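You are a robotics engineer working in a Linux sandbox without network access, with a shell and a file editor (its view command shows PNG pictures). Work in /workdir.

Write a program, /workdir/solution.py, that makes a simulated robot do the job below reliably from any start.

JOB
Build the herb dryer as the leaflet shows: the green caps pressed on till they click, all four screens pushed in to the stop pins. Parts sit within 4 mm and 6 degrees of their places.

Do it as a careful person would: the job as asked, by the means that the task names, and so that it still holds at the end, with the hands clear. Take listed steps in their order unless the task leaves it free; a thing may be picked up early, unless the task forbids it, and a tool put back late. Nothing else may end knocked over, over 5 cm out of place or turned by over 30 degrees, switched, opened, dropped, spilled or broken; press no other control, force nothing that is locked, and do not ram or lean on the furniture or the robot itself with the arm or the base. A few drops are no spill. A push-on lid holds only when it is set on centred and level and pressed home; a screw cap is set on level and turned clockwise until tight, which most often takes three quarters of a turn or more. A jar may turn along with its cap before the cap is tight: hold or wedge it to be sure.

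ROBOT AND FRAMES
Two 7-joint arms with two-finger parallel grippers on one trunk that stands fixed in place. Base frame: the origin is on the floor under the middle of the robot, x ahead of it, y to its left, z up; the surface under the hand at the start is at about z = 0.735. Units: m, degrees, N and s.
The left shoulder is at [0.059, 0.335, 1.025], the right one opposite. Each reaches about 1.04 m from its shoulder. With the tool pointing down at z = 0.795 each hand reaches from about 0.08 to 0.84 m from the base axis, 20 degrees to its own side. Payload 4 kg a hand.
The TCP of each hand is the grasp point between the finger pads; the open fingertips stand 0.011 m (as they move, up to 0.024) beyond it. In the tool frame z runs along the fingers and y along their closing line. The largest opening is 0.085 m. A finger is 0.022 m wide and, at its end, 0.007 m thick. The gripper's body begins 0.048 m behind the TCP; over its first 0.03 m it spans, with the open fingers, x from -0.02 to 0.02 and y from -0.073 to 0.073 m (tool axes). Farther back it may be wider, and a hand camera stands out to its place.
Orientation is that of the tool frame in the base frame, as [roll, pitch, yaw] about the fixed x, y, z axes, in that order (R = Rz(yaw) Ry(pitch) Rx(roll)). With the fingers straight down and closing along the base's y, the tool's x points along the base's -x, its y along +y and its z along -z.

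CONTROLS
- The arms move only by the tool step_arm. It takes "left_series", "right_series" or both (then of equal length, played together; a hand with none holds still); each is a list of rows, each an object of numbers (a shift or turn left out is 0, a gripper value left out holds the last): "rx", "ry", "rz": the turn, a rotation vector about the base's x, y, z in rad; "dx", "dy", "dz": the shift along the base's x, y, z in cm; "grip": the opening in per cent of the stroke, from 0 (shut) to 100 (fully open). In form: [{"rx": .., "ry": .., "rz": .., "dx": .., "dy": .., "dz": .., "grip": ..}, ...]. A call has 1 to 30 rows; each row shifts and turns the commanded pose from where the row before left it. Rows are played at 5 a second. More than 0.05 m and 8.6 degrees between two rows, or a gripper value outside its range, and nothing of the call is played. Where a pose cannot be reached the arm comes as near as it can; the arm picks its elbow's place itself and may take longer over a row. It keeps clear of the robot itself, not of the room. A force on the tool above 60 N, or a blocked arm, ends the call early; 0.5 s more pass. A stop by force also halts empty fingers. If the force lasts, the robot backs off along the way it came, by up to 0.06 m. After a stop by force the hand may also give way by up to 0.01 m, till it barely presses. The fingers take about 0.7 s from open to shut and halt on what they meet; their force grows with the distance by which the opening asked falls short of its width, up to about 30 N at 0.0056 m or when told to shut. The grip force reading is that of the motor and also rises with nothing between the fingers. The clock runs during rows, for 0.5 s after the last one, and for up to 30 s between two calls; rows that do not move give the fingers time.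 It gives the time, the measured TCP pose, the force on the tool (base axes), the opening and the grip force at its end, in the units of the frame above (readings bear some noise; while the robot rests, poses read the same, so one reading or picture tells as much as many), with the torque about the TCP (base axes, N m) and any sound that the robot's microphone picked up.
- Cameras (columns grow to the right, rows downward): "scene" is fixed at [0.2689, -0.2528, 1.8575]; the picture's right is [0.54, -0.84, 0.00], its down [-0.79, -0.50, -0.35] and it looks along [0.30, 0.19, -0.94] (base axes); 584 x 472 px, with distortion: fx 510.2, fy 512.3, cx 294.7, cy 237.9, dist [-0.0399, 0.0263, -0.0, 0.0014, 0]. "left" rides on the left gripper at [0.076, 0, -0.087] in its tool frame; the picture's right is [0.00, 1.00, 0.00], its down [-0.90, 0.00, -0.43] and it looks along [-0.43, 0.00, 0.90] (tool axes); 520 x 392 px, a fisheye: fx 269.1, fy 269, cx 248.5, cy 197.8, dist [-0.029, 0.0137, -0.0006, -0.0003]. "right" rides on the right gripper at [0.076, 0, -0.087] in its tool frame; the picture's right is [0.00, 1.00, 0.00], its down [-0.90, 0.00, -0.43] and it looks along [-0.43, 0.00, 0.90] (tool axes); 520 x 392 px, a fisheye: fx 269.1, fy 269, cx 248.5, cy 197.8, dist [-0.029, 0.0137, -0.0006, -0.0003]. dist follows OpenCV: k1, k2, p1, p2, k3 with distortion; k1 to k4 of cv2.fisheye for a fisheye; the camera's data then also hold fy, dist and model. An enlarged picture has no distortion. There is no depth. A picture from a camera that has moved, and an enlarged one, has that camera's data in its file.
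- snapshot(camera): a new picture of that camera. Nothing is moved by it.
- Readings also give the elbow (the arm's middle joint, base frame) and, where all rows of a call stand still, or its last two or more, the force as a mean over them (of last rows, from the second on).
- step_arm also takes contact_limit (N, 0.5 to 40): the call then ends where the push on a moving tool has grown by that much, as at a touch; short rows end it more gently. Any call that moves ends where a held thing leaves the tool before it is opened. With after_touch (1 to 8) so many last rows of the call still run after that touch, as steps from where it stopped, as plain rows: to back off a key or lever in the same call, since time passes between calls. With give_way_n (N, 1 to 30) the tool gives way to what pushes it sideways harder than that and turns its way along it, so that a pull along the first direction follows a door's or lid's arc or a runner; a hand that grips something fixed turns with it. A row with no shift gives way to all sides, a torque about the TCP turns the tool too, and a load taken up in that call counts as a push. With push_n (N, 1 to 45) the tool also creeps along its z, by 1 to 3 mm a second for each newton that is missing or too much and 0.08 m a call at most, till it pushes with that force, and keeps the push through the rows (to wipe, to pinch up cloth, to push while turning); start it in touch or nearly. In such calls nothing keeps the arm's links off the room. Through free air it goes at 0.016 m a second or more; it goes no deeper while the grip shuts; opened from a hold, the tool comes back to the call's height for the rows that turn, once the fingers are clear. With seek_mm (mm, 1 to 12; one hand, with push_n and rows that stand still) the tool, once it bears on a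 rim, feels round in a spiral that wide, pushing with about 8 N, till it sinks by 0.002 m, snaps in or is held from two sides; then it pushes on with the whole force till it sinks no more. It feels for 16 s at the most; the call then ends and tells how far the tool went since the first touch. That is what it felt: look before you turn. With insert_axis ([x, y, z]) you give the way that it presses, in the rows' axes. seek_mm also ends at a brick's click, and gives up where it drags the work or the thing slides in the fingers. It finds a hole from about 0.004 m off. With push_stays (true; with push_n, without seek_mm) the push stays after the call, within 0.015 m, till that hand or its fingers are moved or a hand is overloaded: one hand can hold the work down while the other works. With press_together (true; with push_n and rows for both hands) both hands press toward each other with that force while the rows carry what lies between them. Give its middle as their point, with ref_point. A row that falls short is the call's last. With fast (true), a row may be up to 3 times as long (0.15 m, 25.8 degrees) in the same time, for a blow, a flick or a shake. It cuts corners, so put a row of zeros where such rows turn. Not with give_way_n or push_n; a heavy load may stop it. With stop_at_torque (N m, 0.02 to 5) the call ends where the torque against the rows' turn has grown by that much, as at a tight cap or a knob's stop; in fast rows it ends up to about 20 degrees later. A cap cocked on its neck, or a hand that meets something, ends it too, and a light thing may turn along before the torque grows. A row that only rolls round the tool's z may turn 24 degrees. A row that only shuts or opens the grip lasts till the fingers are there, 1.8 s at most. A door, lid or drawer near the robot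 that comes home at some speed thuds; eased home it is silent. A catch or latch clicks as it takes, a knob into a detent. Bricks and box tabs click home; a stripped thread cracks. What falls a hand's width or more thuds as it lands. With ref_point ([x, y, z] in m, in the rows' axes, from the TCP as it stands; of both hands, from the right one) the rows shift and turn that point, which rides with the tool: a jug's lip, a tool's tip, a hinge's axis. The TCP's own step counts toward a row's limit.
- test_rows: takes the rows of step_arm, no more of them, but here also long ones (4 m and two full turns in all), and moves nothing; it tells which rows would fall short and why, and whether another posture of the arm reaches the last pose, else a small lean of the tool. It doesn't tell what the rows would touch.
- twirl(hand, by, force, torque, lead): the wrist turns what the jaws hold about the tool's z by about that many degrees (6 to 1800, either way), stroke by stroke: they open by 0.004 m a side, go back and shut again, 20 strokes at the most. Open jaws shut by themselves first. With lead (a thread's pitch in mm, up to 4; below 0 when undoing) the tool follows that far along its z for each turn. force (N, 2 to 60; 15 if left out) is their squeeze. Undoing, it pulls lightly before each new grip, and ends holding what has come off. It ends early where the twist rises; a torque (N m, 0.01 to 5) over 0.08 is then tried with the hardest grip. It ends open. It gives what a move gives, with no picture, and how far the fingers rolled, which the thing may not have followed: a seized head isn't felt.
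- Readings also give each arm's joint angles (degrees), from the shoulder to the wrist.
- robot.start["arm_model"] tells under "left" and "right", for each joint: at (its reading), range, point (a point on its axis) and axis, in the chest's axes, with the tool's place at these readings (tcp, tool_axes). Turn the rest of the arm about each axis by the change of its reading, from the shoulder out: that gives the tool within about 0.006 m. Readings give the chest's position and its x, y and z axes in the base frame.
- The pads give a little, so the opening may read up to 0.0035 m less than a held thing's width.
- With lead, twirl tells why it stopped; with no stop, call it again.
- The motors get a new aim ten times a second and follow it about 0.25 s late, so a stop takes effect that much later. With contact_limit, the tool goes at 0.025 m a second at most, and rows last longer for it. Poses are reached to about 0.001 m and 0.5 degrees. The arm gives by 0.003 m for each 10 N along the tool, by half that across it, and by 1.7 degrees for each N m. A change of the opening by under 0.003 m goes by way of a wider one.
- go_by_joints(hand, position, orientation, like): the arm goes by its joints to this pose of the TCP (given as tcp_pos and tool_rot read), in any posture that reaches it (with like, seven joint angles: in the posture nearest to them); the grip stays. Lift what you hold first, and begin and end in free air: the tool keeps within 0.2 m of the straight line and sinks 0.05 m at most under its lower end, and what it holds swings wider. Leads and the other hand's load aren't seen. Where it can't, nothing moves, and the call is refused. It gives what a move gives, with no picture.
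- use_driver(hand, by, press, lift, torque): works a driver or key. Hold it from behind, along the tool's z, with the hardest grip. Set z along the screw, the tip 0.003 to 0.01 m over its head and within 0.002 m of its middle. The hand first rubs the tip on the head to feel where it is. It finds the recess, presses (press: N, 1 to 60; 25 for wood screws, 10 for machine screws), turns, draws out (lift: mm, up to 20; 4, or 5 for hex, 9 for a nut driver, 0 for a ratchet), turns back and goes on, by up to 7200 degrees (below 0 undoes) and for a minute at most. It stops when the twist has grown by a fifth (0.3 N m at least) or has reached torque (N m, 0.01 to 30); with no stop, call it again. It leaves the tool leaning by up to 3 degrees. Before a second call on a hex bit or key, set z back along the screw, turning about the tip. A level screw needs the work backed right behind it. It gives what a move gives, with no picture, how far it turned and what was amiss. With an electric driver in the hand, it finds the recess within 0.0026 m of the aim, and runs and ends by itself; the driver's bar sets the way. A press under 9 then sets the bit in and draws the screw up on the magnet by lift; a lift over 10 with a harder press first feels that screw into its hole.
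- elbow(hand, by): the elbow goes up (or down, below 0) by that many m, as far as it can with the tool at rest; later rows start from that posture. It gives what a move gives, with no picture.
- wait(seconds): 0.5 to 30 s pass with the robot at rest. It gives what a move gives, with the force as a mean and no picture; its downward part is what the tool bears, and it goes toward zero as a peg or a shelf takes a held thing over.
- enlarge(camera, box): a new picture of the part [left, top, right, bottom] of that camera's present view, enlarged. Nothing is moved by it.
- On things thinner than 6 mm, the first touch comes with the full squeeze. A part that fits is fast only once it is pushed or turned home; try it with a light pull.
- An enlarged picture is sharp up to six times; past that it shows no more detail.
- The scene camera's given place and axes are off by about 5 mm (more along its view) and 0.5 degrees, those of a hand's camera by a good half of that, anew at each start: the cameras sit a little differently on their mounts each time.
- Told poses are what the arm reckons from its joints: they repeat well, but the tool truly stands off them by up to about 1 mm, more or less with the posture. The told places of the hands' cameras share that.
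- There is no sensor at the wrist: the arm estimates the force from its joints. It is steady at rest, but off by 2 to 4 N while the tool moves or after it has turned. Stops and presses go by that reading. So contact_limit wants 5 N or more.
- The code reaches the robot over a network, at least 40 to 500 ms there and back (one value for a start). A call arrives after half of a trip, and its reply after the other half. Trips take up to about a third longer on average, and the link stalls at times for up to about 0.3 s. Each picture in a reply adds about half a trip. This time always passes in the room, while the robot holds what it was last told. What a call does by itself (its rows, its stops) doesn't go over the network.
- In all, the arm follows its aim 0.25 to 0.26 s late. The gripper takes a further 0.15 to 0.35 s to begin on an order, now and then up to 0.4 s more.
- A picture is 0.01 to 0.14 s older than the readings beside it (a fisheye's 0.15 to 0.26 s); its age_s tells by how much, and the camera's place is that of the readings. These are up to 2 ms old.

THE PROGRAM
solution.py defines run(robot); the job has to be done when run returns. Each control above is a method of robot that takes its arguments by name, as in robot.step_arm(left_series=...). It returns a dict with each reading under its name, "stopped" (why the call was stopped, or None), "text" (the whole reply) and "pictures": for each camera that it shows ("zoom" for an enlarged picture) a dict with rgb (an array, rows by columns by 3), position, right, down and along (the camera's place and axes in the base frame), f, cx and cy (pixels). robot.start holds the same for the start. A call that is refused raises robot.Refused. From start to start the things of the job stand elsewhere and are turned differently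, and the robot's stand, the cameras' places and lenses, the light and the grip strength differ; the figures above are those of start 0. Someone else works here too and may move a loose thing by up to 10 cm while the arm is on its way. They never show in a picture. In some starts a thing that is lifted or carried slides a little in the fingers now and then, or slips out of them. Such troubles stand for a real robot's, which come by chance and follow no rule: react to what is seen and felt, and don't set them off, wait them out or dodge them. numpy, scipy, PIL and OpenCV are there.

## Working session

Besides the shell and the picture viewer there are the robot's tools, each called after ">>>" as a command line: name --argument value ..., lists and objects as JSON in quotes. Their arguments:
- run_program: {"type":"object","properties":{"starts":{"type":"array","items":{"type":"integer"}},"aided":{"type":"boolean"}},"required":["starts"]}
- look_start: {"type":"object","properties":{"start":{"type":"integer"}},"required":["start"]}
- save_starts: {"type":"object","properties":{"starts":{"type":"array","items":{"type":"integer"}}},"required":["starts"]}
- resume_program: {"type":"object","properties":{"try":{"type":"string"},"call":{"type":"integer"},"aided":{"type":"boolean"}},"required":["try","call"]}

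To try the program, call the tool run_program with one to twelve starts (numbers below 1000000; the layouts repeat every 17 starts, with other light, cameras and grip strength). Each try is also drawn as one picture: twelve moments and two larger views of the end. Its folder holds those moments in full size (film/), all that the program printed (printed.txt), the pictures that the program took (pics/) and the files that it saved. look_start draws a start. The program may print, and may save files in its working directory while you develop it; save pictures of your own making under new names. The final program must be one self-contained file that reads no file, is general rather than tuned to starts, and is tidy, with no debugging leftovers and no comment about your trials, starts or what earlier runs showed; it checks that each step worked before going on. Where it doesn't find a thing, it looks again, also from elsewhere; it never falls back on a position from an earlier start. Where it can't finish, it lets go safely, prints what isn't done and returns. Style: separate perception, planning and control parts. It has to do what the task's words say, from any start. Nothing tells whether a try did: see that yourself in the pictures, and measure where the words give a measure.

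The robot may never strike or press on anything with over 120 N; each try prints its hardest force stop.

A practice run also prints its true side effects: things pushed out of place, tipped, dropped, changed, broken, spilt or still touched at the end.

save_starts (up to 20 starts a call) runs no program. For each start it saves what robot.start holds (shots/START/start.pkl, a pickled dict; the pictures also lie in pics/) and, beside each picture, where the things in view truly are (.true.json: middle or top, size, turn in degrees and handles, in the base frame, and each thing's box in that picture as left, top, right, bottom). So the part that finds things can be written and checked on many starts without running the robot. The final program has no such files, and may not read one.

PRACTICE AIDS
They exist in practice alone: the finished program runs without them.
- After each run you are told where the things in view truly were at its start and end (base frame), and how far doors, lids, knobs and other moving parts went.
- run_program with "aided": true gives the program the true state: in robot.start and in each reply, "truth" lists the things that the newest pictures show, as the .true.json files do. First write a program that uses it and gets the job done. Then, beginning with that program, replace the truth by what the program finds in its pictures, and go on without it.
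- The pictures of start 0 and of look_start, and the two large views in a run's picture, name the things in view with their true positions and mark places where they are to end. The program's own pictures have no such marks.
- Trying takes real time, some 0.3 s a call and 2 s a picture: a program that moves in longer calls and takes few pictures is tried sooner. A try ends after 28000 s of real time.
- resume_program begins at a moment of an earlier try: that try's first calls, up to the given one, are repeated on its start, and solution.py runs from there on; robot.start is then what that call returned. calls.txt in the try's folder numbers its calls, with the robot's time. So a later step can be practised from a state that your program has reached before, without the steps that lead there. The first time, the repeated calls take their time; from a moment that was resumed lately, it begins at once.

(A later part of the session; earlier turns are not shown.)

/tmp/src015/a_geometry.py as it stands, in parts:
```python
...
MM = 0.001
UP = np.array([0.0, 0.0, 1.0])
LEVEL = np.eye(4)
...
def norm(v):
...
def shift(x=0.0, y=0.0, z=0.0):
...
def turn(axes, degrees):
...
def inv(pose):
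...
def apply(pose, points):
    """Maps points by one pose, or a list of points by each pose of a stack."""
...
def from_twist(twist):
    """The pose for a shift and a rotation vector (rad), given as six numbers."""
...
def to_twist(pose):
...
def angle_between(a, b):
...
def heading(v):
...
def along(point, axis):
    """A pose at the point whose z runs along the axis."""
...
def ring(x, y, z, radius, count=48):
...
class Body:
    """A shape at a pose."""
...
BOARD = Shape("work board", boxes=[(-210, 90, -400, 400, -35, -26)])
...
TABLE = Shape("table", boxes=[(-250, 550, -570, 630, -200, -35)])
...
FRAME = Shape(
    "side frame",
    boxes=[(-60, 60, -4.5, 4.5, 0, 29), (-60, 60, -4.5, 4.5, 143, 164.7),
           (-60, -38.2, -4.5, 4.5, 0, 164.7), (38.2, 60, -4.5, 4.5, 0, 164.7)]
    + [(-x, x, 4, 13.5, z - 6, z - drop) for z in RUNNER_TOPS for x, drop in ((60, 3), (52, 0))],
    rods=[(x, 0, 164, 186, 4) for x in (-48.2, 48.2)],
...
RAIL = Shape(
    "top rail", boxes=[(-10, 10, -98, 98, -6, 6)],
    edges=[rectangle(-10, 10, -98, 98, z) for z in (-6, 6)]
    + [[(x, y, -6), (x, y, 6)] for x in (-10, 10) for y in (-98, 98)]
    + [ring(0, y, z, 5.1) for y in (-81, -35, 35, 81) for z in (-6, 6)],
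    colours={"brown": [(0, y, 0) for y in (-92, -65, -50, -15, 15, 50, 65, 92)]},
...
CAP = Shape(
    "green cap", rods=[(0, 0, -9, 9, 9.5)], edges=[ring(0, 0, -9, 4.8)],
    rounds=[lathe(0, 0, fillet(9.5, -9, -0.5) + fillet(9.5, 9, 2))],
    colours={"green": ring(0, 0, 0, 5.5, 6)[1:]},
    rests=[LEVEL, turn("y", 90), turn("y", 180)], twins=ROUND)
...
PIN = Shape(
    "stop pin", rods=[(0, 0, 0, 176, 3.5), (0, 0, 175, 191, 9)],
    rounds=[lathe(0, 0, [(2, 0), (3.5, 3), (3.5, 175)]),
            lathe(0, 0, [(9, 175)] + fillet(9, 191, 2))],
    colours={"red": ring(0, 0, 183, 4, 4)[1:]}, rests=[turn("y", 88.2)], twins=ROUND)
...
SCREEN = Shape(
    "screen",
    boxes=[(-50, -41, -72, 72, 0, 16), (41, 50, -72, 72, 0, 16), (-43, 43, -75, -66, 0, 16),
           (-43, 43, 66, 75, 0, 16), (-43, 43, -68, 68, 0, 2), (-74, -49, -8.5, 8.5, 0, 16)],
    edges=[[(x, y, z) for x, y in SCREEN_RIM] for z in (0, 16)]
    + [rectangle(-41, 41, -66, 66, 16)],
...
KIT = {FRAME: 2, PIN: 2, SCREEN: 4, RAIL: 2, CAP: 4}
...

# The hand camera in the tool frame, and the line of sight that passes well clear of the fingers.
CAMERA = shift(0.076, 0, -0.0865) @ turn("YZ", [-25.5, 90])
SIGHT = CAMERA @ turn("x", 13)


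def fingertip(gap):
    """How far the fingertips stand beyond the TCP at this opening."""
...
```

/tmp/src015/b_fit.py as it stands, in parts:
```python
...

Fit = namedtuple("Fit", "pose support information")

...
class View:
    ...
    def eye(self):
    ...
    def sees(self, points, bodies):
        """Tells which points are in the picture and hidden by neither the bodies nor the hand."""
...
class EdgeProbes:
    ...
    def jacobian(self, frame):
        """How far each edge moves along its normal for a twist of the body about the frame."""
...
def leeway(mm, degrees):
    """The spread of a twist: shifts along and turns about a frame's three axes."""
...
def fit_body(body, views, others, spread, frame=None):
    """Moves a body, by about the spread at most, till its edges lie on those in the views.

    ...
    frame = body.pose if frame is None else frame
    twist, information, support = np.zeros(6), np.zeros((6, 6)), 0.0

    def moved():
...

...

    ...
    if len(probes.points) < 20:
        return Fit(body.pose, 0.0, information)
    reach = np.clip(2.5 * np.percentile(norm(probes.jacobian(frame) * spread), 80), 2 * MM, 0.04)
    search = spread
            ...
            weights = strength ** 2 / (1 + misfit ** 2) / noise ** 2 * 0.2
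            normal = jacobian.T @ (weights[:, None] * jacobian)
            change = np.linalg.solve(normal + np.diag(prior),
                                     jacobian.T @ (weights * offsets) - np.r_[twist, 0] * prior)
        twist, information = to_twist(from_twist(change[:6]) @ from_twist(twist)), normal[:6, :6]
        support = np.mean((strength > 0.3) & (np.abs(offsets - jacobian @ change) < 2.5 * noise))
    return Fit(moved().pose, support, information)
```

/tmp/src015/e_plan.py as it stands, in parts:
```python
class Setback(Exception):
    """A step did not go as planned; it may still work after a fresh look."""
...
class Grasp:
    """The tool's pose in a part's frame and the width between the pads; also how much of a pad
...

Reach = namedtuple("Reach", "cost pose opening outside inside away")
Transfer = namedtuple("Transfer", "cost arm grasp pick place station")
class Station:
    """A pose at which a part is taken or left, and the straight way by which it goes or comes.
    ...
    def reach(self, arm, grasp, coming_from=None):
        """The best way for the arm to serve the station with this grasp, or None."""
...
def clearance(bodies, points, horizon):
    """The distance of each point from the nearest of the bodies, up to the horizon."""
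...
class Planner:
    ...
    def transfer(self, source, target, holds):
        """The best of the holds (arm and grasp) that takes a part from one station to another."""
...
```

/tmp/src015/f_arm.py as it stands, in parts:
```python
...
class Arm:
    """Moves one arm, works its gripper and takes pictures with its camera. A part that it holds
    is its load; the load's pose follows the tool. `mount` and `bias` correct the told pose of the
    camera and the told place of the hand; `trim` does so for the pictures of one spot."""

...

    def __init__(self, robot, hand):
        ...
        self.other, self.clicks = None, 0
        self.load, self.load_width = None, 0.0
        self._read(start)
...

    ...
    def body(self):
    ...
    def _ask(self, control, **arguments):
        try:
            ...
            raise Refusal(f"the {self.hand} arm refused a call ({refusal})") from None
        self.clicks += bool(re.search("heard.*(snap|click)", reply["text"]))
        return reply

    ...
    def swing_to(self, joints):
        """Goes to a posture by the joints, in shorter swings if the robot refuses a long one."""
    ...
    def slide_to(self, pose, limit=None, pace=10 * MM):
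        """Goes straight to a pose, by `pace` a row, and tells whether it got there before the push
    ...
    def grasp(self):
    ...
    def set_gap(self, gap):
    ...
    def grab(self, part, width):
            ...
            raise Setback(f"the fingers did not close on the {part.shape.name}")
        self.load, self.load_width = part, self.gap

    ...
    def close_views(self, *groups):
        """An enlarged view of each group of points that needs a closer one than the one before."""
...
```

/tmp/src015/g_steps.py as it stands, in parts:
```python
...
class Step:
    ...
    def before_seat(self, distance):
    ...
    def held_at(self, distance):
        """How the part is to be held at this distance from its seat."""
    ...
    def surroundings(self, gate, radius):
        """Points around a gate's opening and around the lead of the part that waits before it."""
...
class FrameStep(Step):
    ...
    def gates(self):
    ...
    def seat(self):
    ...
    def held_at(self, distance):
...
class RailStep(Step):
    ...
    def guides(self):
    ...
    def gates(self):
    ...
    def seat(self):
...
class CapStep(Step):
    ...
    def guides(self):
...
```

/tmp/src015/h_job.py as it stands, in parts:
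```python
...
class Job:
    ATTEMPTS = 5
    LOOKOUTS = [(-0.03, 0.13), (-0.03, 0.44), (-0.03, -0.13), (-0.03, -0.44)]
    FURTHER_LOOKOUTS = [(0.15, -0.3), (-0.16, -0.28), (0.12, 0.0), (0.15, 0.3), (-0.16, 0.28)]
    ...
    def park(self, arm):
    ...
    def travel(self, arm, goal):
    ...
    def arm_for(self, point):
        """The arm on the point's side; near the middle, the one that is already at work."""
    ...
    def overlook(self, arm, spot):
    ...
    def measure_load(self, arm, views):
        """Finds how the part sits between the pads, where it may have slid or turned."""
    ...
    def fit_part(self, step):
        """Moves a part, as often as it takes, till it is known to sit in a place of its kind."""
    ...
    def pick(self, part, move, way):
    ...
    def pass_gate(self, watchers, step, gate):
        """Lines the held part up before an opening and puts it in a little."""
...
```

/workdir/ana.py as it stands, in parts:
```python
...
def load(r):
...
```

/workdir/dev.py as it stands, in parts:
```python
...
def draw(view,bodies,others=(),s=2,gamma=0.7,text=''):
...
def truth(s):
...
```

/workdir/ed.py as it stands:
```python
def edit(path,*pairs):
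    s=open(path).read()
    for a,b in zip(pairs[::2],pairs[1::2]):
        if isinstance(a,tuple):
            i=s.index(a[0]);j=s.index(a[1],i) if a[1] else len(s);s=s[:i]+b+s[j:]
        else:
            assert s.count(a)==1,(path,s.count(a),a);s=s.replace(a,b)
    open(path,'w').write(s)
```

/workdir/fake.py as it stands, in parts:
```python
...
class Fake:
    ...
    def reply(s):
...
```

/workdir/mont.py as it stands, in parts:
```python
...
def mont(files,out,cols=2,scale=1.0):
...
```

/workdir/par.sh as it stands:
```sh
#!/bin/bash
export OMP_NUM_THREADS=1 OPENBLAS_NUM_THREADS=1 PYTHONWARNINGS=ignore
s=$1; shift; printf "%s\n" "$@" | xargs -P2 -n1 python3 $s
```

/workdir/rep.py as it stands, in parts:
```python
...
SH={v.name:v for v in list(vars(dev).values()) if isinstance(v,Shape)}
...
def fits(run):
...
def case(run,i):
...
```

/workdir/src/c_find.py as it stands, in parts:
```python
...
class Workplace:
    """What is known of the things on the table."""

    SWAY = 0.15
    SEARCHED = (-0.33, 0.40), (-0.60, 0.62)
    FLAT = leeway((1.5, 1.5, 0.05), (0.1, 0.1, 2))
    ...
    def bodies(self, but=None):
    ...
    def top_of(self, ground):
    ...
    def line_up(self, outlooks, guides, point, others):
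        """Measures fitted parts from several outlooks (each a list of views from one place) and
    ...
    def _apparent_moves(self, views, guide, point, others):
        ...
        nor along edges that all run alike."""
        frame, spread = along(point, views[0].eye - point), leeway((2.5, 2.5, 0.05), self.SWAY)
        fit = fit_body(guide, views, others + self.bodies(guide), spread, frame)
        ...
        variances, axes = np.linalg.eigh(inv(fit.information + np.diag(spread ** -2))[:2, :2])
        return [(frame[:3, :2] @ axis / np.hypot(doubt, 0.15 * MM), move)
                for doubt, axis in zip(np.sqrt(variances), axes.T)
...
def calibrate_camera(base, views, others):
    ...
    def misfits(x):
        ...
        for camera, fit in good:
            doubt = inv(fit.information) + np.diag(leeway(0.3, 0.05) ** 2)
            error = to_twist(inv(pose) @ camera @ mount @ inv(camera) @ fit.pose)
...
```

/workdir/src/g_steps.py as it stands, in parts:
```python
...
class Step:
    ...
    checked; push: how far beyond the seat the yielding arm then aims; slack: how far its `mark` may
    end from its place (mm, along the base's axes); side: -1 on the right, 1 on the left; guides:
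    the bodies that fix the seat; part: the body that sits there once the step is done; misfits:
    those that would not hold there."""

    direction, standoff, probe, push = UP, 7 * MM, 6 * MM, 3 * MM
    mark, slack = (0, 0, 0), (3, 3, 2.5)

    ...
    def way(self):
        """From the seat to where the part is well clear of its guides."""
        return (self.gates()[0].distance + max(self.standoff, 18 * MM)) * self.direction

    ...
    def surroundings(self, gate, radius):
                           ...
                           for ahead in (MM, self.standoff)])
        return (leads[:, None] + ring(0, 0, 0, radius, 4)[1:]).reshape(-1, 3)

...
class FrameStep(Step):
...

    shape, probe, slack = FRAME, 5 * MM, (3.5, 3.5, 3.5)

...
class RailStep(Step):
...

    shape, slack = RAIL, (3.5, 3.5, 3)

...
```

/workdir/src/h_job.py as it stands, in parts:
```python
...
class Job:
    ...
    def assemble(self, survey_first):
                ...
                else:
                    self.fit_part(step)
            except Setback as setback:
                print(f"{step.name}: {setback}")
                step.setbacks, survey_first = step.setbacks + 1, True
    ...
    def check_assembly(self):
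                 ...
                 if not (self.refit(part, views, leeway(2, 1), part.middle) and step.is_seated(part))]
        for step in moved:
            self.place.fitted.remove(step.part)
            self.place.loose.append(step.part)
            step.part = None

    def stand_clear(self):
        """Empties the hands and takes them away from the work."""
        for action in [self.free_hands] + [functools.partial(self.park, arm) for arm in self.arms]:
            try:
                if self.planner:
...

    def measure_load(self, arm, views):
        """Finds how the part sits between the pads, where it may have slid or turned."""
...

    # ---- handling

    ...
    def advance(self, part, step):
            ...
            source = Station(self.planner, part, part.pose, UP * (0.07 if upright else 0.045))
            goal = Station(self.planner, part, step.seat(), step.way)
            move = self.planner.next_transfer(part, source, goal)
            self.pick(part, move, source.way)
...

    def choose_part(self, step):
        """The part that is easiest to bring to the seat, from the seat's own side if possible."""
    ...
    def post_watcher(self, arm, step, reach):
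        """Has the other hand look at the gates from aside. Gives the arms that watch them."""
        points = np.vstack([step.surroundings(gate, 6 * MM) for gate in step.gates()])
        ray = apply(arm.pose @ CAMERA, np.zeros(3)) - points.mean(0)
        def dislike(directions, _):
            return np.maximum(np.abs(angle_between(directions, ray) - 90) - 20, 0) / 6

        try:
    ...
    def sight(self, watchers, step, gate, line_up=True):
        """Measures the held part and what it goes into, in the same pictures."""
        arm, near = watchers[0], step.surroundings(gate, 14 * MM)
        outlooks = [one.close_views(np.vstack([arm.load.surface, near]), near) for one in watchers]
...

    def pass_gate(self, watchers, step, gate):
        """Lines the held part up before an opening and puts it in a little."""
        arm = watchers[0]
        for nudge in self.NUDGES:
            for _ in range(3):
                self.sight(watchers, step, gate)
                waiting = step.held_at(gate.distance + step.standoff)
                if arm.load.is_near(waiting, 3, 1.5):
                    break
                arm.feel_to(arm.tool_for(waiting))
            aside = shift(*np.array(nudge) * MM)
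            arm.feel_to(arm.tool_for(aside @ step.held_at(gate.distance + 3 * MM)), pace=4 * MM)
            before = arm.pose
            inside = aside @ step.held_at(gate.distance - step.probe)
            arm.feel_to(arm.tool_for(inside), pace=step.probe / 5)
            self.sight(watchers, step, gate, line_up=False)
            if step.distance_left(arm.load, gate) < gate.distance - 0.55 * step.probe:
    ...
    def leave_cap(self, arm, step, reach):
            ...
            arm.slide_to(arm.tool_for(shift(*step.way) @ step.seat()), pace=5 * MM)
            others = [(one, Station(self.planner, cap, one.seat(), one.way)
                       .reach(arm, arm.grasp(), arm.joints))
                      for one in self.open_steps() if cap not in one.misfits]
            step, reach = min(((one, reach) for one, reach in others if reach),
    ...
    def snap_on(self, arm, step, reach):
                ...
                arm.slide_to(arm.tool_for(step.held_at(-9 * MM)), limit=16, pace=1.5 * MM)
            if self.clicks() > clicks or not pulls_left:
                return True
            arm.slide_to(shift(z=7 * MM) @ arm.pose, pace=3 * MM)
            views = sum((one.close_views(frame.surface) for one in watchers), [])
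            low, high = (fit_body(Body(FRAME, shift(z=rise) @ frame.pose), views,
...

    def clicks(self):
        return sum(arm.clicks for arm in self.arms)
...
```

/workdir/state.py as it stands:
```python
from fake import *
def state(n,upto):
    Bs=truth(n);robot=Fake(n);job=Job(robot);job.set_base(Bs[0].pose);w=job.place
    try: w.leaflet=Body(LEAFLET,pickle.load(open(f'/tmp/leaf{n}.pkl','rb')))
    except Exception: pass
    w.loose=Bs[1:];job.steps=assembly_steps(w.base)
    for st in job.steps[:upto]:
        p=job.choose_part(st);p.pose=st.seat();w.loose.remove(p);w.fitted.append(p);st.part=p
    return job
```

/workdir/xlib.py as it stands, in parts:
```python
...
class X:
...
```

```bash
cd /workdir && cat > e5.py <<'EOF'
from ed import edit
edit('src/a_geometry.py',
'SIGHT = CAMERA @ turn("x", 13)\n','SIGHT = CAMERA @ turn("x", 13)\nFROM_CAMERA = along((0, 0, 0), -CAMERA[:3, 3])\n',
'# The hand camera in the tool frame, and the line of sight that passes well clear of the fingers.',
'# In the tool frame: the hand camera, the line of sight that passes well clear of the fingers, and\n# a frame at the TCP whose z leads away from the camera.')
edit('src/b_fit.py',
'"pose support information"','"pose support covariance"',
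'twist, information, support = np.zeros(6), np.zeros((6, 6)), 0.0','twist, unseen = np.zeros(6), Fit(body.pose, 0.0, np.diag(spread ** 2))',
'''< 20:
        return Fit(body.pose, 0.0, information)''','''< 20:
        return unseen''',
'''            return Fit(body.pose, 0.0, information)''','''            return unseen''',
'''            normal = jacobian.T @ (weights[:, None] * jacobian)
            change = np.linalg.solve(normal + np.diag(prior),
                                     jacobian.T @ (weights * offsets) - np.r_[twist, 0] * prior)
        twist, information = to_twist(from_twist(change[:6]) @ from_twist(twist)), normal[:6, :6]
        support = np.mean((strength > 0.3) & (np.abs(offsets - jacobian @ change) < 2.5 * noise))
    return Fit(moved().pose, support, information)
''','''            normal = jacobian.T @ (weights[:, None] * jacobian) + np.diag(prior)
            change = inv(normal) @ (jacobian.T @ (weights * offsets) - np.r_[twist, 0] * prior)
        twist = to_twist(from_twist(change[:6]) @ from_twist(twist))
    support = np.mean((strength > 0.3) & (np.abs(offsets - jacobian @ change) < 2.5 * noise))
    return Fit(moved().pose, support, inv(normal[:6, :6]))


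def fit_warily(body, views, others, narrow, wide, frame):
    """Fits within the narrow spread, or within the wide one where that does clearly better.
    Gives the fit and whether it took the wide spread."""
    fit = fit_body(body, views, others, narrow, frame)
    other = fit_body(body, views, others, wide, frame) if fit.support < 0.92 else fit
    return (other, True) if other.support > fit.support + 0.08 else (fit, False)
''')
edit('src/c_find.py',
'    SWAY = 0.15\n','',
'inv(fit.information) + np.diag(leeway(0.3','fit.covariance + np.diag(leeway(0.3',
('        frame, spread = along(point, views[0].eye','        return [(frame[:3, :2]'),
'''        frame = along(point, views[0].eye - point)
        fit, _ = fit_warily(guide, views, others + self.bodies(guide),
                            leeway((2.5, 2.5, 0.05), 0.15), leeway((3.5, 3.5, 1), 0.8), frame)
        move = apply(fit.pose @ inv(guide.pose), point) - point
        variances, axes = np.linalg.eigh(fit.covariance[:2, :2])
''')
edit('src/f_arm.py',
'''    is its load; the load's pose follows the tool. `mount` and `bias` correct the told pose of the
    camera and the told place of the hand; `trim` does so for the pictures of one spot."""''',
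'''    is its load; the load's pose follows the tool, and `hold` is how it was gripped. `mount` and
    `bias` correct the told pose of the camera and the told place of the hand; `trim` does so for
    the pictures of one spot. `clicks` counts the caps heard to snap on, less those that popped."""''',
'self.load, self.load_width = None, 0.0','self.load, self.load_width, self.hold = None, 0.0, LEVEL',
'''        self.clicks += bool(re.search("heard.*(snap|click)", reply["text"]))
''','''        sounds = " ".join(re.findall("heard:(.*)", reply["text"]))
        self.clicks += sounds.count("snap") + sounds.count("click") - sounds.count("pop")
''',
'self.load, self.load_width = part, self.gap','self.load, self.load_width, self.hold = part, self.gap, inv(self.pose) @ part.pose')
edit('src/e_plan.py',
'Reach = namedtuple(','''def presses():
    """The ways to set the shut fingers on the middle of a cap's top."""
    return [Grasp(CAP, shift(z=CAP.high[2]) @ turn("y", 180 + tilt)
                  @ shift(11 * MM * np.sign(tilt), 0, -fingertip(0)), 0.0)
            for tilt in range(-45, 46, 15)]


Reach = namedtuple(''')
edit('src/g_steps.py',
'''    end from its place (mm, along the base's axes); side: -1 on the right, 1 on the left; guides:
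    the bodies that fix the seat; part: the body that sits there once the step is done; misfits:
    those that would not hold there."""''','''    end from its place (mm, along the base's axes); tight_axis: where it is hardest to hit; side:
    -1 on the right, 1 on the left; guides: the bodies that fix the seat; part: the body that sits
    there once the step is done; misfits: those that would not hold there."""''',
'mark, slack = (0, 0, 0), (3, 3, 2.5)','mark, slack, tight_axis = (0, 0, 0), (3, 3, 2.5), (0, 0, 0)',
'''        """From the seat to where the part is well clear of its guides."""
        return (self.gates()[0].distance + max(self.standoff, 18 * MM)) * self.direction''',
'''        """From the end of the push to where the part is well clear of its guides."""
        return (self.push + self.gates()[0].distance + max(self.standoff, 18 * MM)) * self.direction''',
'(leads[:, None] + ring(0, 0, 0, radius, 4)[1:]).reshape(-1, 3)','(leads[:, None] + radius * np.vstack([np.eye(3), -np.eye(3)])).reshape(-1, 3)',
'shape, probe, slack = FRAME, 5 * MM, (3.5, 3.5, 3.5)','shape, probe, slack, tight_axis = FRAME, 5 * MM, (3.5, 3.5, 3.5), (0, 1, 0)',
'shape, slack = RAIL, (3.5, 3.5, 3)','shape, slack, tight_axis = RAIL, (3.5, 3.5, 3), (0, 1, 0)')
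edit('src/h_job.py',
'''                    self.fit_part(step)
''','''                    self.fit_part(step)
                    self.secure_caps()
''',
'''        for step in moved:
            self.place.fitted.remove(step.part)
            self.place.loose.append(step.part)
            step.part = None
''','''        for step in moved:
            self.reopen(step)

    def reopen(self, step):
        if step.part:
            self.place.fitted.remove(step.part)
            self.place.loose.append(step.part)
            step.part = None
''',
('    def measure_load(','    # ---- handling'),
'''    def measure_load(self, arm, views, side_views=()):
        """Finds how the part sits between the pads, where it may have slid or turned. The hand's
        own camera hardly shows how far off it is; that takes views from aside."""
        part, tool = arm.load, arm.trim @ arm.pose

        def fit_in(views, wide):
            return fit_warily(Body(part.shape, tool @ arm.hold), views,
                              [arm.body, *self.place.bodies(part)], leeway((1.2, 0.8, 0.6), 0.7),
                              wide, tool @ FROM_CAMERA)

        fit, slid = fit_in(views, leeway((7, 1, 7), (1, 9, 1)))
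        if fit.support < 0.4:
            raise Setback(f"the {part.shape.name} does not sit in the fingers as it should")
        if slid:
            arm.hold = inv(tool) @ fit.pose
        if side_views:
            fit, _ = fit_in([*views, *side_views], leeway((1.2, 0.8, 3), 1.5))
        part.pose = fit.pose

''',
'''            goal = Station(self.planner, part, step.seat(), step.way)
''','''            goal = self.seat_station(part, step)
''',
'    def choose_part(','''    def seat_station(self, part, step):
        return Station(self.planner, part, step.before_seat(-step.push), step.way)

    def choose_part(''',
'points = np.vstack([step.surroundings(gate, 6 * MM) for gate in step.gates()])',
'points = np.vstack([step.surroundings(gate, (6 * MM, 6 * MM, 0)) for gate in step.gates()])',
'''            return np.maximum(np.abs(angle_between(directions, ray) - 90) - 20, 0) / 6
''','''            return (np.maximum(np.abs(angle_between(directions, ray) - 90) - 20, 0) / 6
                    + 4 * np.abs(directions @ step.tight_axis))
''',
('        arm, near = watchers[0], step.surroundings','    def pass_gate('),
'''        arm = watchers[0]
        wide, near = (step.surroundings(gate, radius * MM) for radius in (40, 14))
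        for one in watchers if line_up else ():
            one.trim = LEVEL
        outlooks = [one.close_views(np.vstack([arm.load.surface, wide]), near) for one in watchers]
        if line_up:
            opening = apply(step.held_at(gate.distance), gate.lead).mean(0)
            trims = self.place.line_up(outlooks, gate.guides, opening, [arm.body])
            for one, trim in zip(watchers, trims):
                one.trim = LEVEL if trim is None else trim
        self.measure_load(arm, *(views for one, views in zip(watchers, outlooks)
                                 if one is arm or one.trim is not LEVEL))

''',
'''            others = [(one, Station(self.planner, cap, one.seat(), one.way)
                       .reach(arm, arm.grasp(), arm.joints))
''','''            others = [(one, self.seat_station(cap, one).reach(arm, arm.grasp(), arm.joints))
''',
'''            if self.clicks() > clicks or not pulls_left:
                return True
''','''            if self.clicks() > clicks or not pulls_left:
                arm.clicks += clicks + 1 - self.clicks()
                return True
''',
'    def clicks(self):','''    def secure_caps(self):
        """Once a cap was heard to pop, presses on the caps, the latest first, till one clicks."""
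        steps = [step for step in self.steps if step.shape is CAP and step.snapped]
        for part in reversed(self.place.fitted):
            if part.shape is CAP and self.clicks() < len(steps):
                self.press_home(part)
        if self.clicks() < len(steps):
            for step in steps:
                step.snapped = False
                self.reopen(step)
            for arm in self.arms:
                arm.clicks = 0
            raise Setback("a cap has come loose")

    def press_home(self, cap):
        station = Station(self.planner, cap, cap.pose, 0.03 * UP)
        holds = [(arm, press, 0) for arm in self.arms for press in presses()]
        if move := self.planner.transfer(station, station, holds):
            arm, tool, clicks = move.arm, move.pick.pose @ move.grasp.pose, self.clicks()
            self.travel(arm, move.pick.away)
            arm.set_gap(0)
            for force in (12, 22):
                if self.clicks() == clicks:
                    arm.slide_to(shift(z=3 * MM) @ tool, pace=5 * MM)
                    arm.slide_to(shift(z=-force * MM) @ tool, limit=force, pace=1.5 * MM)
            arm.slide_to(shift(*station.way) @ tool)

    def clicks(self):''')
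EOF
python3 e5.py; ./build.sh 3; python3 lg.py 015_start8 296 380 'wait| J |CALIB|#' | cut -c1-260 | head -40; grep -o "truth top rail.*" runs/015_start8/log.txt | head -3
```

```text
2348 solution.py
296 MEASURE_ENTERED 
296 LINE_UP 
296 LINE_UP -(-0.2 -0.1 0.1) (0.6 -0.3 1.1)
296 MEASURE_ENTERED -seen=True (568.1 -133.5 924.0)(0.1 0.4 179.9) ENTERED seated=True off(-0.2 0.9 1.2)(-0.1 -0.4 0)
296 FIT_PART ===== front rail
296 INSPECT 
297 l J (420.7 183.8 1101.2) F(-4 -8 2) gap25.2
298 l J (334.6 314.9 1096.0) F(0 -6 3) gap25.2
299 l J (300.1 306.0 1079.4) F(-2 -3 0) gap25.2
300 r J (568.1 -188.9 1008.5) F(-1 1 -2) gap35.6
301 r J (591.8 -257.2 1016.2) F(0 3 -3) gap35.6
304 r J (556.2 -125.5 1044.8) F(0 0 -2) gap35.6
306 INSPECT -(589.5 -130.5 780.4)(178.4 76.9 178.6)
306 NEXT_TRANSFER 
306 SETBACK in next_transfer no grasp brings the rail to its place
306 FREE_HANDS 
306 SURVEY 
307 r J (545.0 -67.5 1087.1) F(-2 0 1) gap35.6
308 r J (519.8 -4.0 1072.4) F(-7 -1 6) gap35.6
309 r rows1(0 0 0) grip100 (519.9 -4.0 1072.0) F(-7 -1 7) gap85.3
312 r J (520.2 -264.7 1072.6) F(-6 -1 6) gap85.3
315 r J (494.0 -623.1 1066.5) F(-3 0 0) gap85.3
318 r J (340.1 -574.5 1079.5) F(0 0 -1) gap85.3
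319 l J (515.6 320.6 1072.3) F(-5 -5 2) gap25.2
320 l rows1(0 0 0) grip100 (515.5 320.9 1071.9) F(-4 -6 2) gap85.3
322 SURVEY -missing [] leaflet (712.1 -54.6 743.0)(-0.2 31.2 -0.9) pin(414 -476 842) pin(416 202 841) screen(383 79 752) screen(538 79 753) screen(537 -349 753) screen(383 -350 754) cap(313 185 752) cap(285 -303 743) cap(521 -546 746) cap(339 328 745) rail(583
322 FIT_PART ===== front rail
322 INSPECT 
323 l J (299.9 305.6 1079.4) F(-1 -2 1) gap85.3
324 r J (490.9 -442.0 1077.6) F(-1 1 -3) gap85.3
325 r J (590.2 -244.4 1020.2) F(-1 2 -3) gap85.3
328 r J (554.4 -145.2 1030.2) F(1 1 -4) gap85.3
329 r J (534.4 -34.9 1032.2) F(2 -1 -2) gap85.3
331 INSPECT -(575.2 -117.0 780.1)(144.3 90.0 144.5)
331 NEXT_TRANSFER 
331 SETBACK in next_transfer no grasp brings the rail to its place
331 FREE_HANDS 
331 SURVEY 
332 r J (525.8 -27.9 1071.2) F(1 1 -2) gap85.3
333 r J (521.6 -17.4 1084.4) F(-4 -1 1) gap85.3
truth top rail (0.401, -0.134, 0.75) -90.0 0
truth top rail (0.291, -0.172, 0.741) -88.0 0
truth top rail (0.401, -0.134, 0.795) -90.0 0
```

```bash
cd /workdir && grep -E "fit #.*top rail" runs/015_start8/log.txt | awk '{n=substr($1,2)+0; if (n<60 || n>=306) print}' | cut -c1-140 | head -50; python3 - <<'EOF'
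from rep import *
F=fits('015_start8')
i=[i for i,r in F.items() if r['shape']=='top rail' and len(r['views'])>=4][1]
r,b,V,O=case('015_start8',i)
tr=[x for x in truth(8) if x.shape is RAIL]
mont([draw(v,tr,[o for o in O if o.shape is not RAIL],s=1.5,text=v.tag) for v in V],'/tmp/o.png',2)
EOF
```

```text
[53 123s]     fit #24 top rail s0.89 (399.7 -135.4 750.2)(0.6 -0.9 -0.3) d(-0.2 -0.2 0.2)(0.6 -0.9 -0.5)
[53 123s]     fit #25 top rail s0.40 (268.5 87.7 740.1)(1.5 -3.8 -179.6) d(0.4 -1.5 -1.0)(-1.6 3.7 -2.6)
[53 123s]     fit #26 top rail s0.38 (268.9 71.7 740.5)(1.8 -3.0 -179.4) d(-1.3 -1.5 -0.6)(-1.9 3.0 -2.5)
[53 123s]     fit #31 top rail s0.51 (584.1 -133.4 779.2)(-14.9 83.7 -14.9) d(4.2 1.5 -0.9)(-1.6 -6.1 -0.1)
[306 582s]     fit #137 top rail s0.55 (591.7 -137.9 779.0)(30.8 87.1 30.7) d(7.7 -4.5 -0.2)(3.1 3.6 -0.0)
[306 582s]     fit #138 top rail s0.49 (585.5 -131.4 766.3)(6.8 44.8 3.9) d(1.4 1.9 -12.8)(6.4 -8.9 -1.1)
[306 582s]     fit #139 top rail s0.58 (589.5 -130.5 780.4)(178.4 76.9 178.6) d(5.4 2.9 1.2)(2.0 -10.7 0.3)
[306 582s]     fit #140 top rail s0.50 (590.7 -129.7 776.4)(-178.2 1.5 -179.4) d(6.6 3.6 -2.8)(-0.2 4.6 0.5)
[322 621s]     fit #151 top rail s0.44 (584.1 -129.8 779.6)(173.2 85.4 172.2) d(-5.4 0.7 -0.8)(0.1 -8.6 -1.2)
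[322 621s]     fit #152 top rail s0.35 (466.1 -137.6 922.5)(0.2 -1.0 -0.3) d(-5.8 -2.9 -0.3)(0.2 -1.0 -0.2)
[322 621s]     fit #153 top rail s0.27 (465.0 -138.7 952.5)(0.3 -0.0 2.4) d(-6.9 -4.0 0.4)(0.3 -0.0 2.5)
[322 621s]     fit #154 top rail s0.30 (464.4 -137.0 938.2)(-1.0 -1.0 0.7) d(-7.5 -2.4 0.2)(-1.0 -1.0 0.8)
[322 621s]     fit #155 top rail s0.41 (268.7 89.5 740.0)(1.7 -3.6 -179.4) d(0.6 -1.7 -1.1)(-1.9 3.6 -2.5)
[322 621s]     fit #156 top rail s0.38 (269.4 70.4 741.1)(0.5 -2.8 -179.9) d(-2.8 -0.8 -0.0)(-0.5 2.8 -0.1)
[322 621s]     fit #157 top rail s0.43 (269.5 52.7 740.4)(1.4 -1.4 -179.4) d(-2.7 -2.5 -0.7)(-1.5 1.4 0.5)
[322 621s]     fit #158 top rail s0.42 (269.6 34.9 740.5)(2.3 -1.2 -178.9) d(-2.6 -2.3 -0.6)(-2.4 1.1 -2.0)
[322 621s]     fit #159 top rail s0.56 (582.6 -120.4 783.1)(2.2 80.0 2.4) d(2.8 0.4 3.1)(0.4 -10.0 0.1)
[331 664s]     fit #160 top rail s0.60 (575.4 -118.3 782.5)(88.0 88.9 88.1) d(-7.2 2.1 -0.7)(0.7 10.0 0.0)
[331 664s]     fit #161 top rail s0.43 (586.4 -121.1 774.1)(1.6 49.9 1.1) d(3.7 -0.6 -9.1)(0.6 -0.0 -0.3)
[331 664s]     fit #162 top rail s0.47 (588.9 -119.9 777.7)(177.5 77.3 177.6) d(6.2 0.6 -5.5)(0.2 -7.4 -0.2)
[331 664s]     fit #163 top rail s0.40 (587.2 -122.5 777.0)(177.7 3.0 -180.0) d(4.6 -2.1 -6.1)(1.9 7.0 0.1)
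[331 664s]     fit #164 top rail s0.35 (575.0 -114.8 780.1)(131.6 90.0 131.8) d(-0.4 3.5 0.0)(0.0 0.0 0.1)
[331 664s]     fit #165 top rail s0.91 (575.4 -119.1 780.1)(149.5 90.0 149.6) d(-0.0 -0.8 0.0)(0.0 0.0 0.0)
[346 706s]     fit #176 top rail s0.54 (583.8 -113.3 780.0)(-21.0 82.5 -21.6) d(8.6 3.6 -0.1)(-2.7 -7.0 -0.8)
[355 728s]     fit #177 top rail s0.44 (591.4 -112.3 776.6)(6.7 87.4 6.8) d(7.6 1.0 -3.4)(3.0 4.4 0.8)
[355 728s]     fit #178 top rail s0.32 (585.8 -112.5 771.4)(5.7 51.2 3.8) d(2.0 0.8 -8.6)(6.2 -1.8 0.1)
[355 728s]     fit #179 top rail s0.45 (588.7 -113.2 776.7)(178.3 75.9 178.4) d(5.0 0.1 -3.3)(3.0 -9.0 1.0)
[355 728s]     fit #180 top rail s0.27 (587.5 -116.6 773.5)(-179.8 2.4 -179.9) d(3.7 -3.3 -6.5)(2.5 4.6 0.7)
[370 761s]     fit #191 top rail s0.44 (582.8 -112.8 776.5)(-172.6 78.7 -173.2) d(-5.9 0.3 -0.2)(-1.9 -2.8 -0.6)
[370 761s]     fit #192 top rail s0.23 (467.1 -134.3 921.5)(-0.9 -1.4 0.3) d(-4.8 0.3 -1.3)(-0.9 -1.4 0.4)
[370 761s]     fit #193 top rail s0.30 (466.8 -137.8 954.0)(1.5 -0.4 0.4) d(-5.1 -3.2 1.9)(1.5 -0.4 0.5)
[370 761s]     fit #194 top rail s0.27 (465.3 -137.8 937.9)(-1.0 -0.0 3.5) d(-6.5 -3.2 -0.2)(-1.0 -0.1 3.7)
[370 761s]     fit #195 top rail s0.38 (268.3 87.4 740.0)(1.6 -4.0 -179.6) d(0.2 -1.8 -1.1)(-1.7 4.0 -2.7)
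[370 761s]     fit #196 top rail s0.39 (269.0 73.2 741.1)(0.9 -3.0 -179.9) d(-1.2 -0.1 0.0)(-1.0 2.9 -2.9)
[370 761s]     fit #197 top rail s0.42 (269.3 35.4 740.7)(2.1 -1.3 -179.1) d(-2.9 -1.8 -0.3)(-2.2 1.3 -2.2)
[370 761s]     fit #198 top rail s0.42 (269.1 52.9 740.5)(1.3 -1.5 -179.5) d(-3.1 -2.3 -0.5)(-1.3 1.4 0.4)
[370 761s]     fit #199 top rail s0.61 (583.1 -121.3 782.7)(-0.5 80.1 -0.4) d(3.2 -0.5 2.6)(-0.1 -9.9 -0.1)
[379 802s]     fit #200 top rail s0.56 (575.2 -119.2 780.1)(115.0 89.9 115.1) d(-7.9 2.1 -2.6)(0.1 10.0 0.1)
[379 802s]     fit #201 top rail s0.26 (586.3 -121.3 774.0)(0.1 51.7 0.3) d(3.2 0.0 -8.6)(0.1 1.6 0.1)
[379 802s]     fit #202 top rail s0.47 (588.9 -120.6 776.8)(-176.1 76.8 -175.8) d(5.8 0.7 -5.8)(-0.8 -6.8 0.4)
[379 802s]     fit #203 top rail s0.39 (587.1 -120.9 775.5)(178.5 3.2 -180.0) d(4.0 0.4 -7.1)(1.6 6.8 0.2)
[379 802s]     fit #204 top rail s0.35 (575.3 -114.8 780.1)(93.9 90.0 94.1) d(0.1 4.4 0.0)(0.0 0.0 0.1)
[379 802s]     fit #205 top rail s0.91 (575.2 -119.2 780.1)(142.2 90.0 142.4) d(-0.0 -0.0 0.0)(0.0 0.0 0.0)
```

View /tmp/o.png

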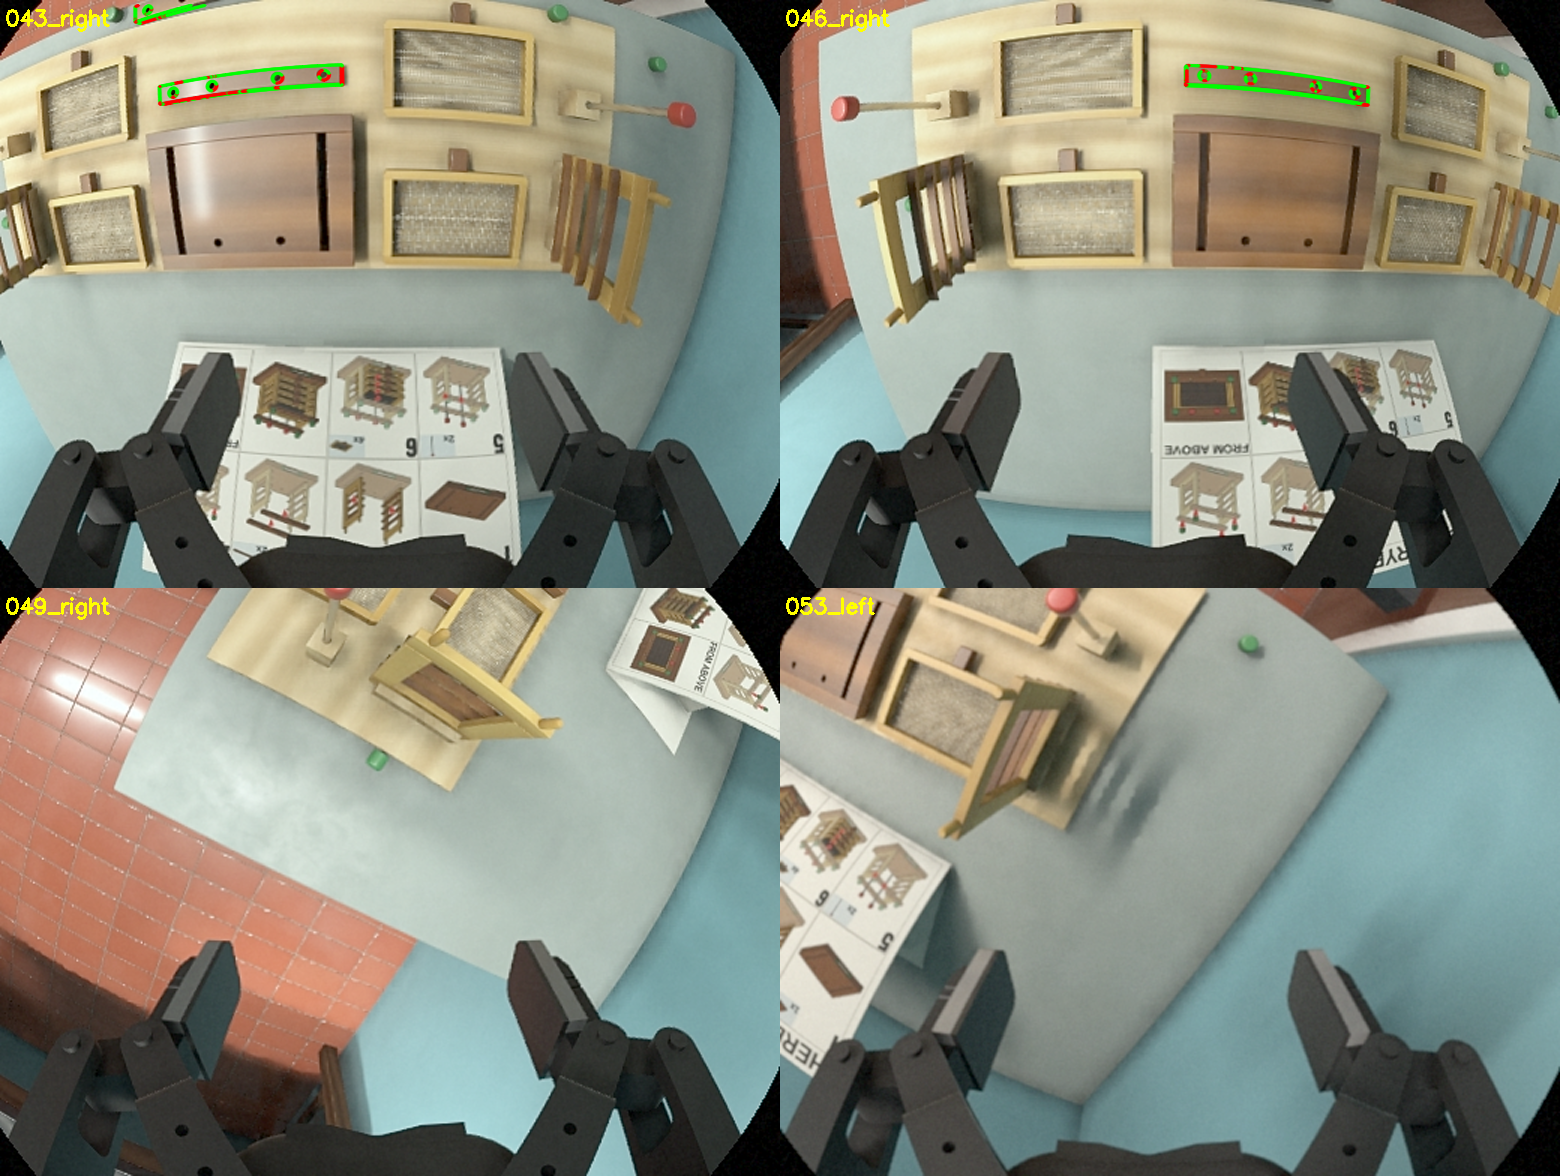

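```bash
cd /workdir && cat > t21.py <<'EOF'
from rep import *
import re,collections
out=collections.defaultdict(list)
for run in sorted(glob.glob('runs/01[05]*')):
    run=run[5:];n=int(run.split('start')[1]);TB=truth(n);F=fits(run);job=None
    base=TB[0].pose
    ends={FRAME:[(0,y,.075) for y in(-.076,.076)],RAIL:[(x,0,.153) for x in(-.048,.048)],CAP:[(x,y,.168) for x in(-.048,.048) for y in (-.08,.08)],PIN:[(.049,y,.08) for y in(-.035,.035)],SCREEN:[(-.017,0,z) for z in(.018,.05,.082,.114)]}
    best={}
    for i,r in F.items():
        s=r['spread'];sh=SH.get(r['shape'])
        if sh not in KIT: continue
        kind='survey' if len(r['views'])>=4 and r['views'][0][1]['model']=='fisheye' else 'inspect' if np.allclose(s[:3],0.003) else 'refit' if np.allclose(s[:3],0.002) else 'pick' if np.allclose(s,Workplace.FLAT) else None
        if not kind: continue
        m=apply(r['out'],sh.middle);d=min([norm(b.middle-m) for b in TB if b.shape is sh]+list(norm(apply(base,ends[sh])-m)))
        if kind=='inspect':
            if r['support']>best.get(r['call'],(0,))[0]: best[r['call']]=r['support'],sh.name,d<0.008
        else: out[sh.name,kind,d<0.008].append(r['support'])
    for s,nm,ok in best.values(): out[nm,'inspect',ok].append(s)
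for k in sorted(out):
    v=sorted(round(x*100) for x in out[k]);print(*k,len(v),v[:9] if k[2] else v[-9:],'median',v[len(v)//2])
X=np.array([apply(inv(truth(n)[0].pose),b.middle) for n in range(17) for b in truth(n)[1:]]);print(np.sort(X[:,0]).round(2)[[0,1,2,3,5,10,-10,-5,-3,-2,-1]],np.sort(X[:,1]).round(2)[[0,1,2,5,-5,-3,-2,-1]])
EOF
python3 t21.py
```

```text
green cap inspect False 2 [82, 94] median 94
green cap inspect True 27 [62, 65, 79, 82, 89, 89, 90, 91, 91] median 94
green cap pick False 6 [92, 92, 95, 95, 96, 97] median 95
green cap pick True 79 [46, 78, 78, 79, 84, 86, 86, 87, 88] median 97
green cap refit True 24 [71, 75, 82, 83, 84, 85, 85, 86, 86] median 90
green cap survey False 10 [56, 63, 68, 71, 72, 76, 79, 89, 95] median 72
green cap survey True 120 [25, 36, 40, 42, 42, 44, 44, 46, 46] median 88
screen inspect False 2 [87, 94] median 94
screen inspect True 20 [67, 73, 83, 87, 89, 89, 89, 90, 91] median 92
screen pick False 6 [90, 93, 93, 94, 95, 96] median 94
screen pick True 60 [49, 50, 72, 84, 85, 88, 88, 90, 90] median 95
screen refit True 45 [54, 60, 65, 66, 68, 68, 69, 69, 70] median 79
screen survey False 48 [83, 84, 84, 86, 88, 90, 90, 90, 90] median 63
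screen survey True 108 [63, 65, 70, 71, 71, 72, 72, 73, 73] median 86
side frame inspect True 23 [66, 78, 79, 82, 84, 85, 85, 86, 86] median 87
side frame pick True 18 [40, 87, 88, 88, 88, 88, 90, 90, 90] median 91
side frame refit True 28 [61, 66, 68, 70, 71, 71, 72, 72, 73] median 81
side frame survey False 20 [39, 41, 41, 44, 45, 48, 49, 60, 65] median 37
side frame survey True 43 [54, 54, 54, 59, 59, 60, 60, 61, 61] median 67
stop pin inspect False 3 [62, 70, 73] median 70
stop pin inspect True 12 [71, 78, 79, 80, 83, 83, 83, 85, 86] median 83
stop pin pick False 6 [65, 67, 69, 74, 81, 95] median 74
stop pin pick True 12 [81, 83, 84, 85, 87, 88, 89, 93, 94] median 89
stop pin refit True 20 [71, 72, 73, 78, 78, 82, 83, 83, 84] median 84
stop pin survey False 82 [56, 56, 56, 60, 61, 63, 78, 84, 88] median 44
stop pin survey True 58 [22, 60, 61, 62, 63, 65, 65, 67, 69] median 83
top rail inspect False 4 [45, 56, 58, 60] median 58
top rail inspect True 14 [89, 91, 93, 93, 94, 94, 94, 95, 95] median 95
top rail pick False 5 [35, 35, 90, 91, 91] median 90
top rail pick True 37 [88, 89, 90, 90, 93, 93, 93, 93, 94] median 95
top rail refit False 2 [56, 61] median 61
top rail refit True 23 [70, 78, 78, 81, 82, 83, 83, 84, 85] median 86
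top rail survey False 75 [56, 58, 58, 61, 64, 66, 67, 72, 77] median 41
top rail survey True 47 [23, 35, 39, 39, 43, 44, 44, 46, 51] median 78
[-0.24 -0.23 -0.23 -0.23 -0.23 -0.21  0.1   0.12  0.15  0.15  0.19] [-0.51 -0.51 -0.5  -0.47  0.46  0.48  0.49  0.49]
```

```bash
cd /workdir && cat > t22.py <<'EOF'
"""coverage of the lookouts"""
from state import *
n=int(sys.argv[1]);job=state(n,0);w=job.place
for a in job.arms: job.park(a)
G=np.stack(np.meshgrid(np.arange(-.245,.3,.01),np.arange(-.565,.6,.01),0.005,indexing='ij'),-1)[:,:,0];P=apply(w.top_of(w.board),G.reshape(-1,3))
fixed=[b for b in w.bodies() if b.shape not in (SCREEN,RAIL,CAP)];free=clearance([b for b in fixed if b.shape not in(BOARD,TABLE)],P,0.02)>0.008
cnt=np.zeros(len(P));maps=[];o=[]
for L in (job.LOOKOUTS,job.FURTHER_LOOKOUTS):
    for spot in apply(w.top_of(w.board),np.c_[L,[0]*len(L)]):
        arm=job.arm_for(spot)
        job.travel=lambda arm,q:arm.swing_to(q)
        arm.other.swing_to(job.planner.parking[arm.other])
        try: v=job.overlook(arm,spot)
        except Setback as e: o.append('FAIL');continue
        cnt+=v.sees(P,fixed)&(angle_between(v.eye-P,UP)<45);o.append(f"{angle_between(v.eye-spot,UP):.0f}/{heading(-arm.pose[:,0]):.0f}/{100*(v.eye[2]-.744):.0f}")
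    maps.append(np.where(free,np.minimum(cnt,3)*70,255).reshape(G.shape[:2])[::-1,::-1]);o.append(f"[{np.mean(cnt[free&(G[...,0].ravel()<0.2)]>0):.2f}]")
print(n,*o);np.save(f'/tmp/cov{n}.npy',np.hstack(maps))
EOF
cat > t23.py <<'EOF'
import numpy as np,cv2,sys
M=[np.pad(np.load(f'/tmp/cov{n}.npy'),2,constant_values=255).astype(np.uint8) for n in sys.argv[1:]]
im=np.vstack([np.hstack(M[i:i+2]) for i in range(0,len(M),2)]);cv2.imwrite('/tmp/o.png',cv2.resize(im,None,fx=2.5,fy=2.5,interpolation=0))
EOF
python3 - <<'EOF'
from ed import edit
edit('src/h_job.py','[(-0.03, 0.13), (-0.03, 0.44), (-0.03, -0.13), (-0.03, -0.44)]','[(-0.09, 0.13), (-0.05, 0.44), (-0.09, -0.13), (-0.05, -0.44)]')
EOF
./par.sh t22.py 0 2 3 8 9 12 && python3 t23.py 0 2 3 8 9 12
```

```text
2 6/-0/42 6/29/42 6/-29/42 6/-29/42 [1.00] 20/-31/37 6/-29/42 13/85/40 13/85/40 6/29/42 [1.00]
0 6/-0/42 6/29/42 6/-29/42 6/-58/42 [1.00] 13/-58/40 6/-29/42 13/-58/40 6/117/42 6/0/42 [1.00]
8 6/-0/42 6/30/42 6/0/42 6/-58/42 [1.00] 6/-87/42 6/-29/42 6/-58/42 6/58/42 6/-0/42 [1.00]
3 6/-0/42 6/30/42 6/-1/42 6/-1/42 [1.00] 6/0/42 6/-0/42 6/-29/42 6/29/42 6/-0/42 [1.00]
9 6/-0/42 6/30/42 6/0/42 6/-30/42 [1.00] 6/-58/42 6/-0/42 6/58/42 6/87/42 6/1/42 [1.00]
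12 6/0/42 6/30/42 6/0/42 6/-30/42 [0.99] 13/-30/40 6/-0/42 6/87/42 6/87/42 6/1/42 [0.99]
```

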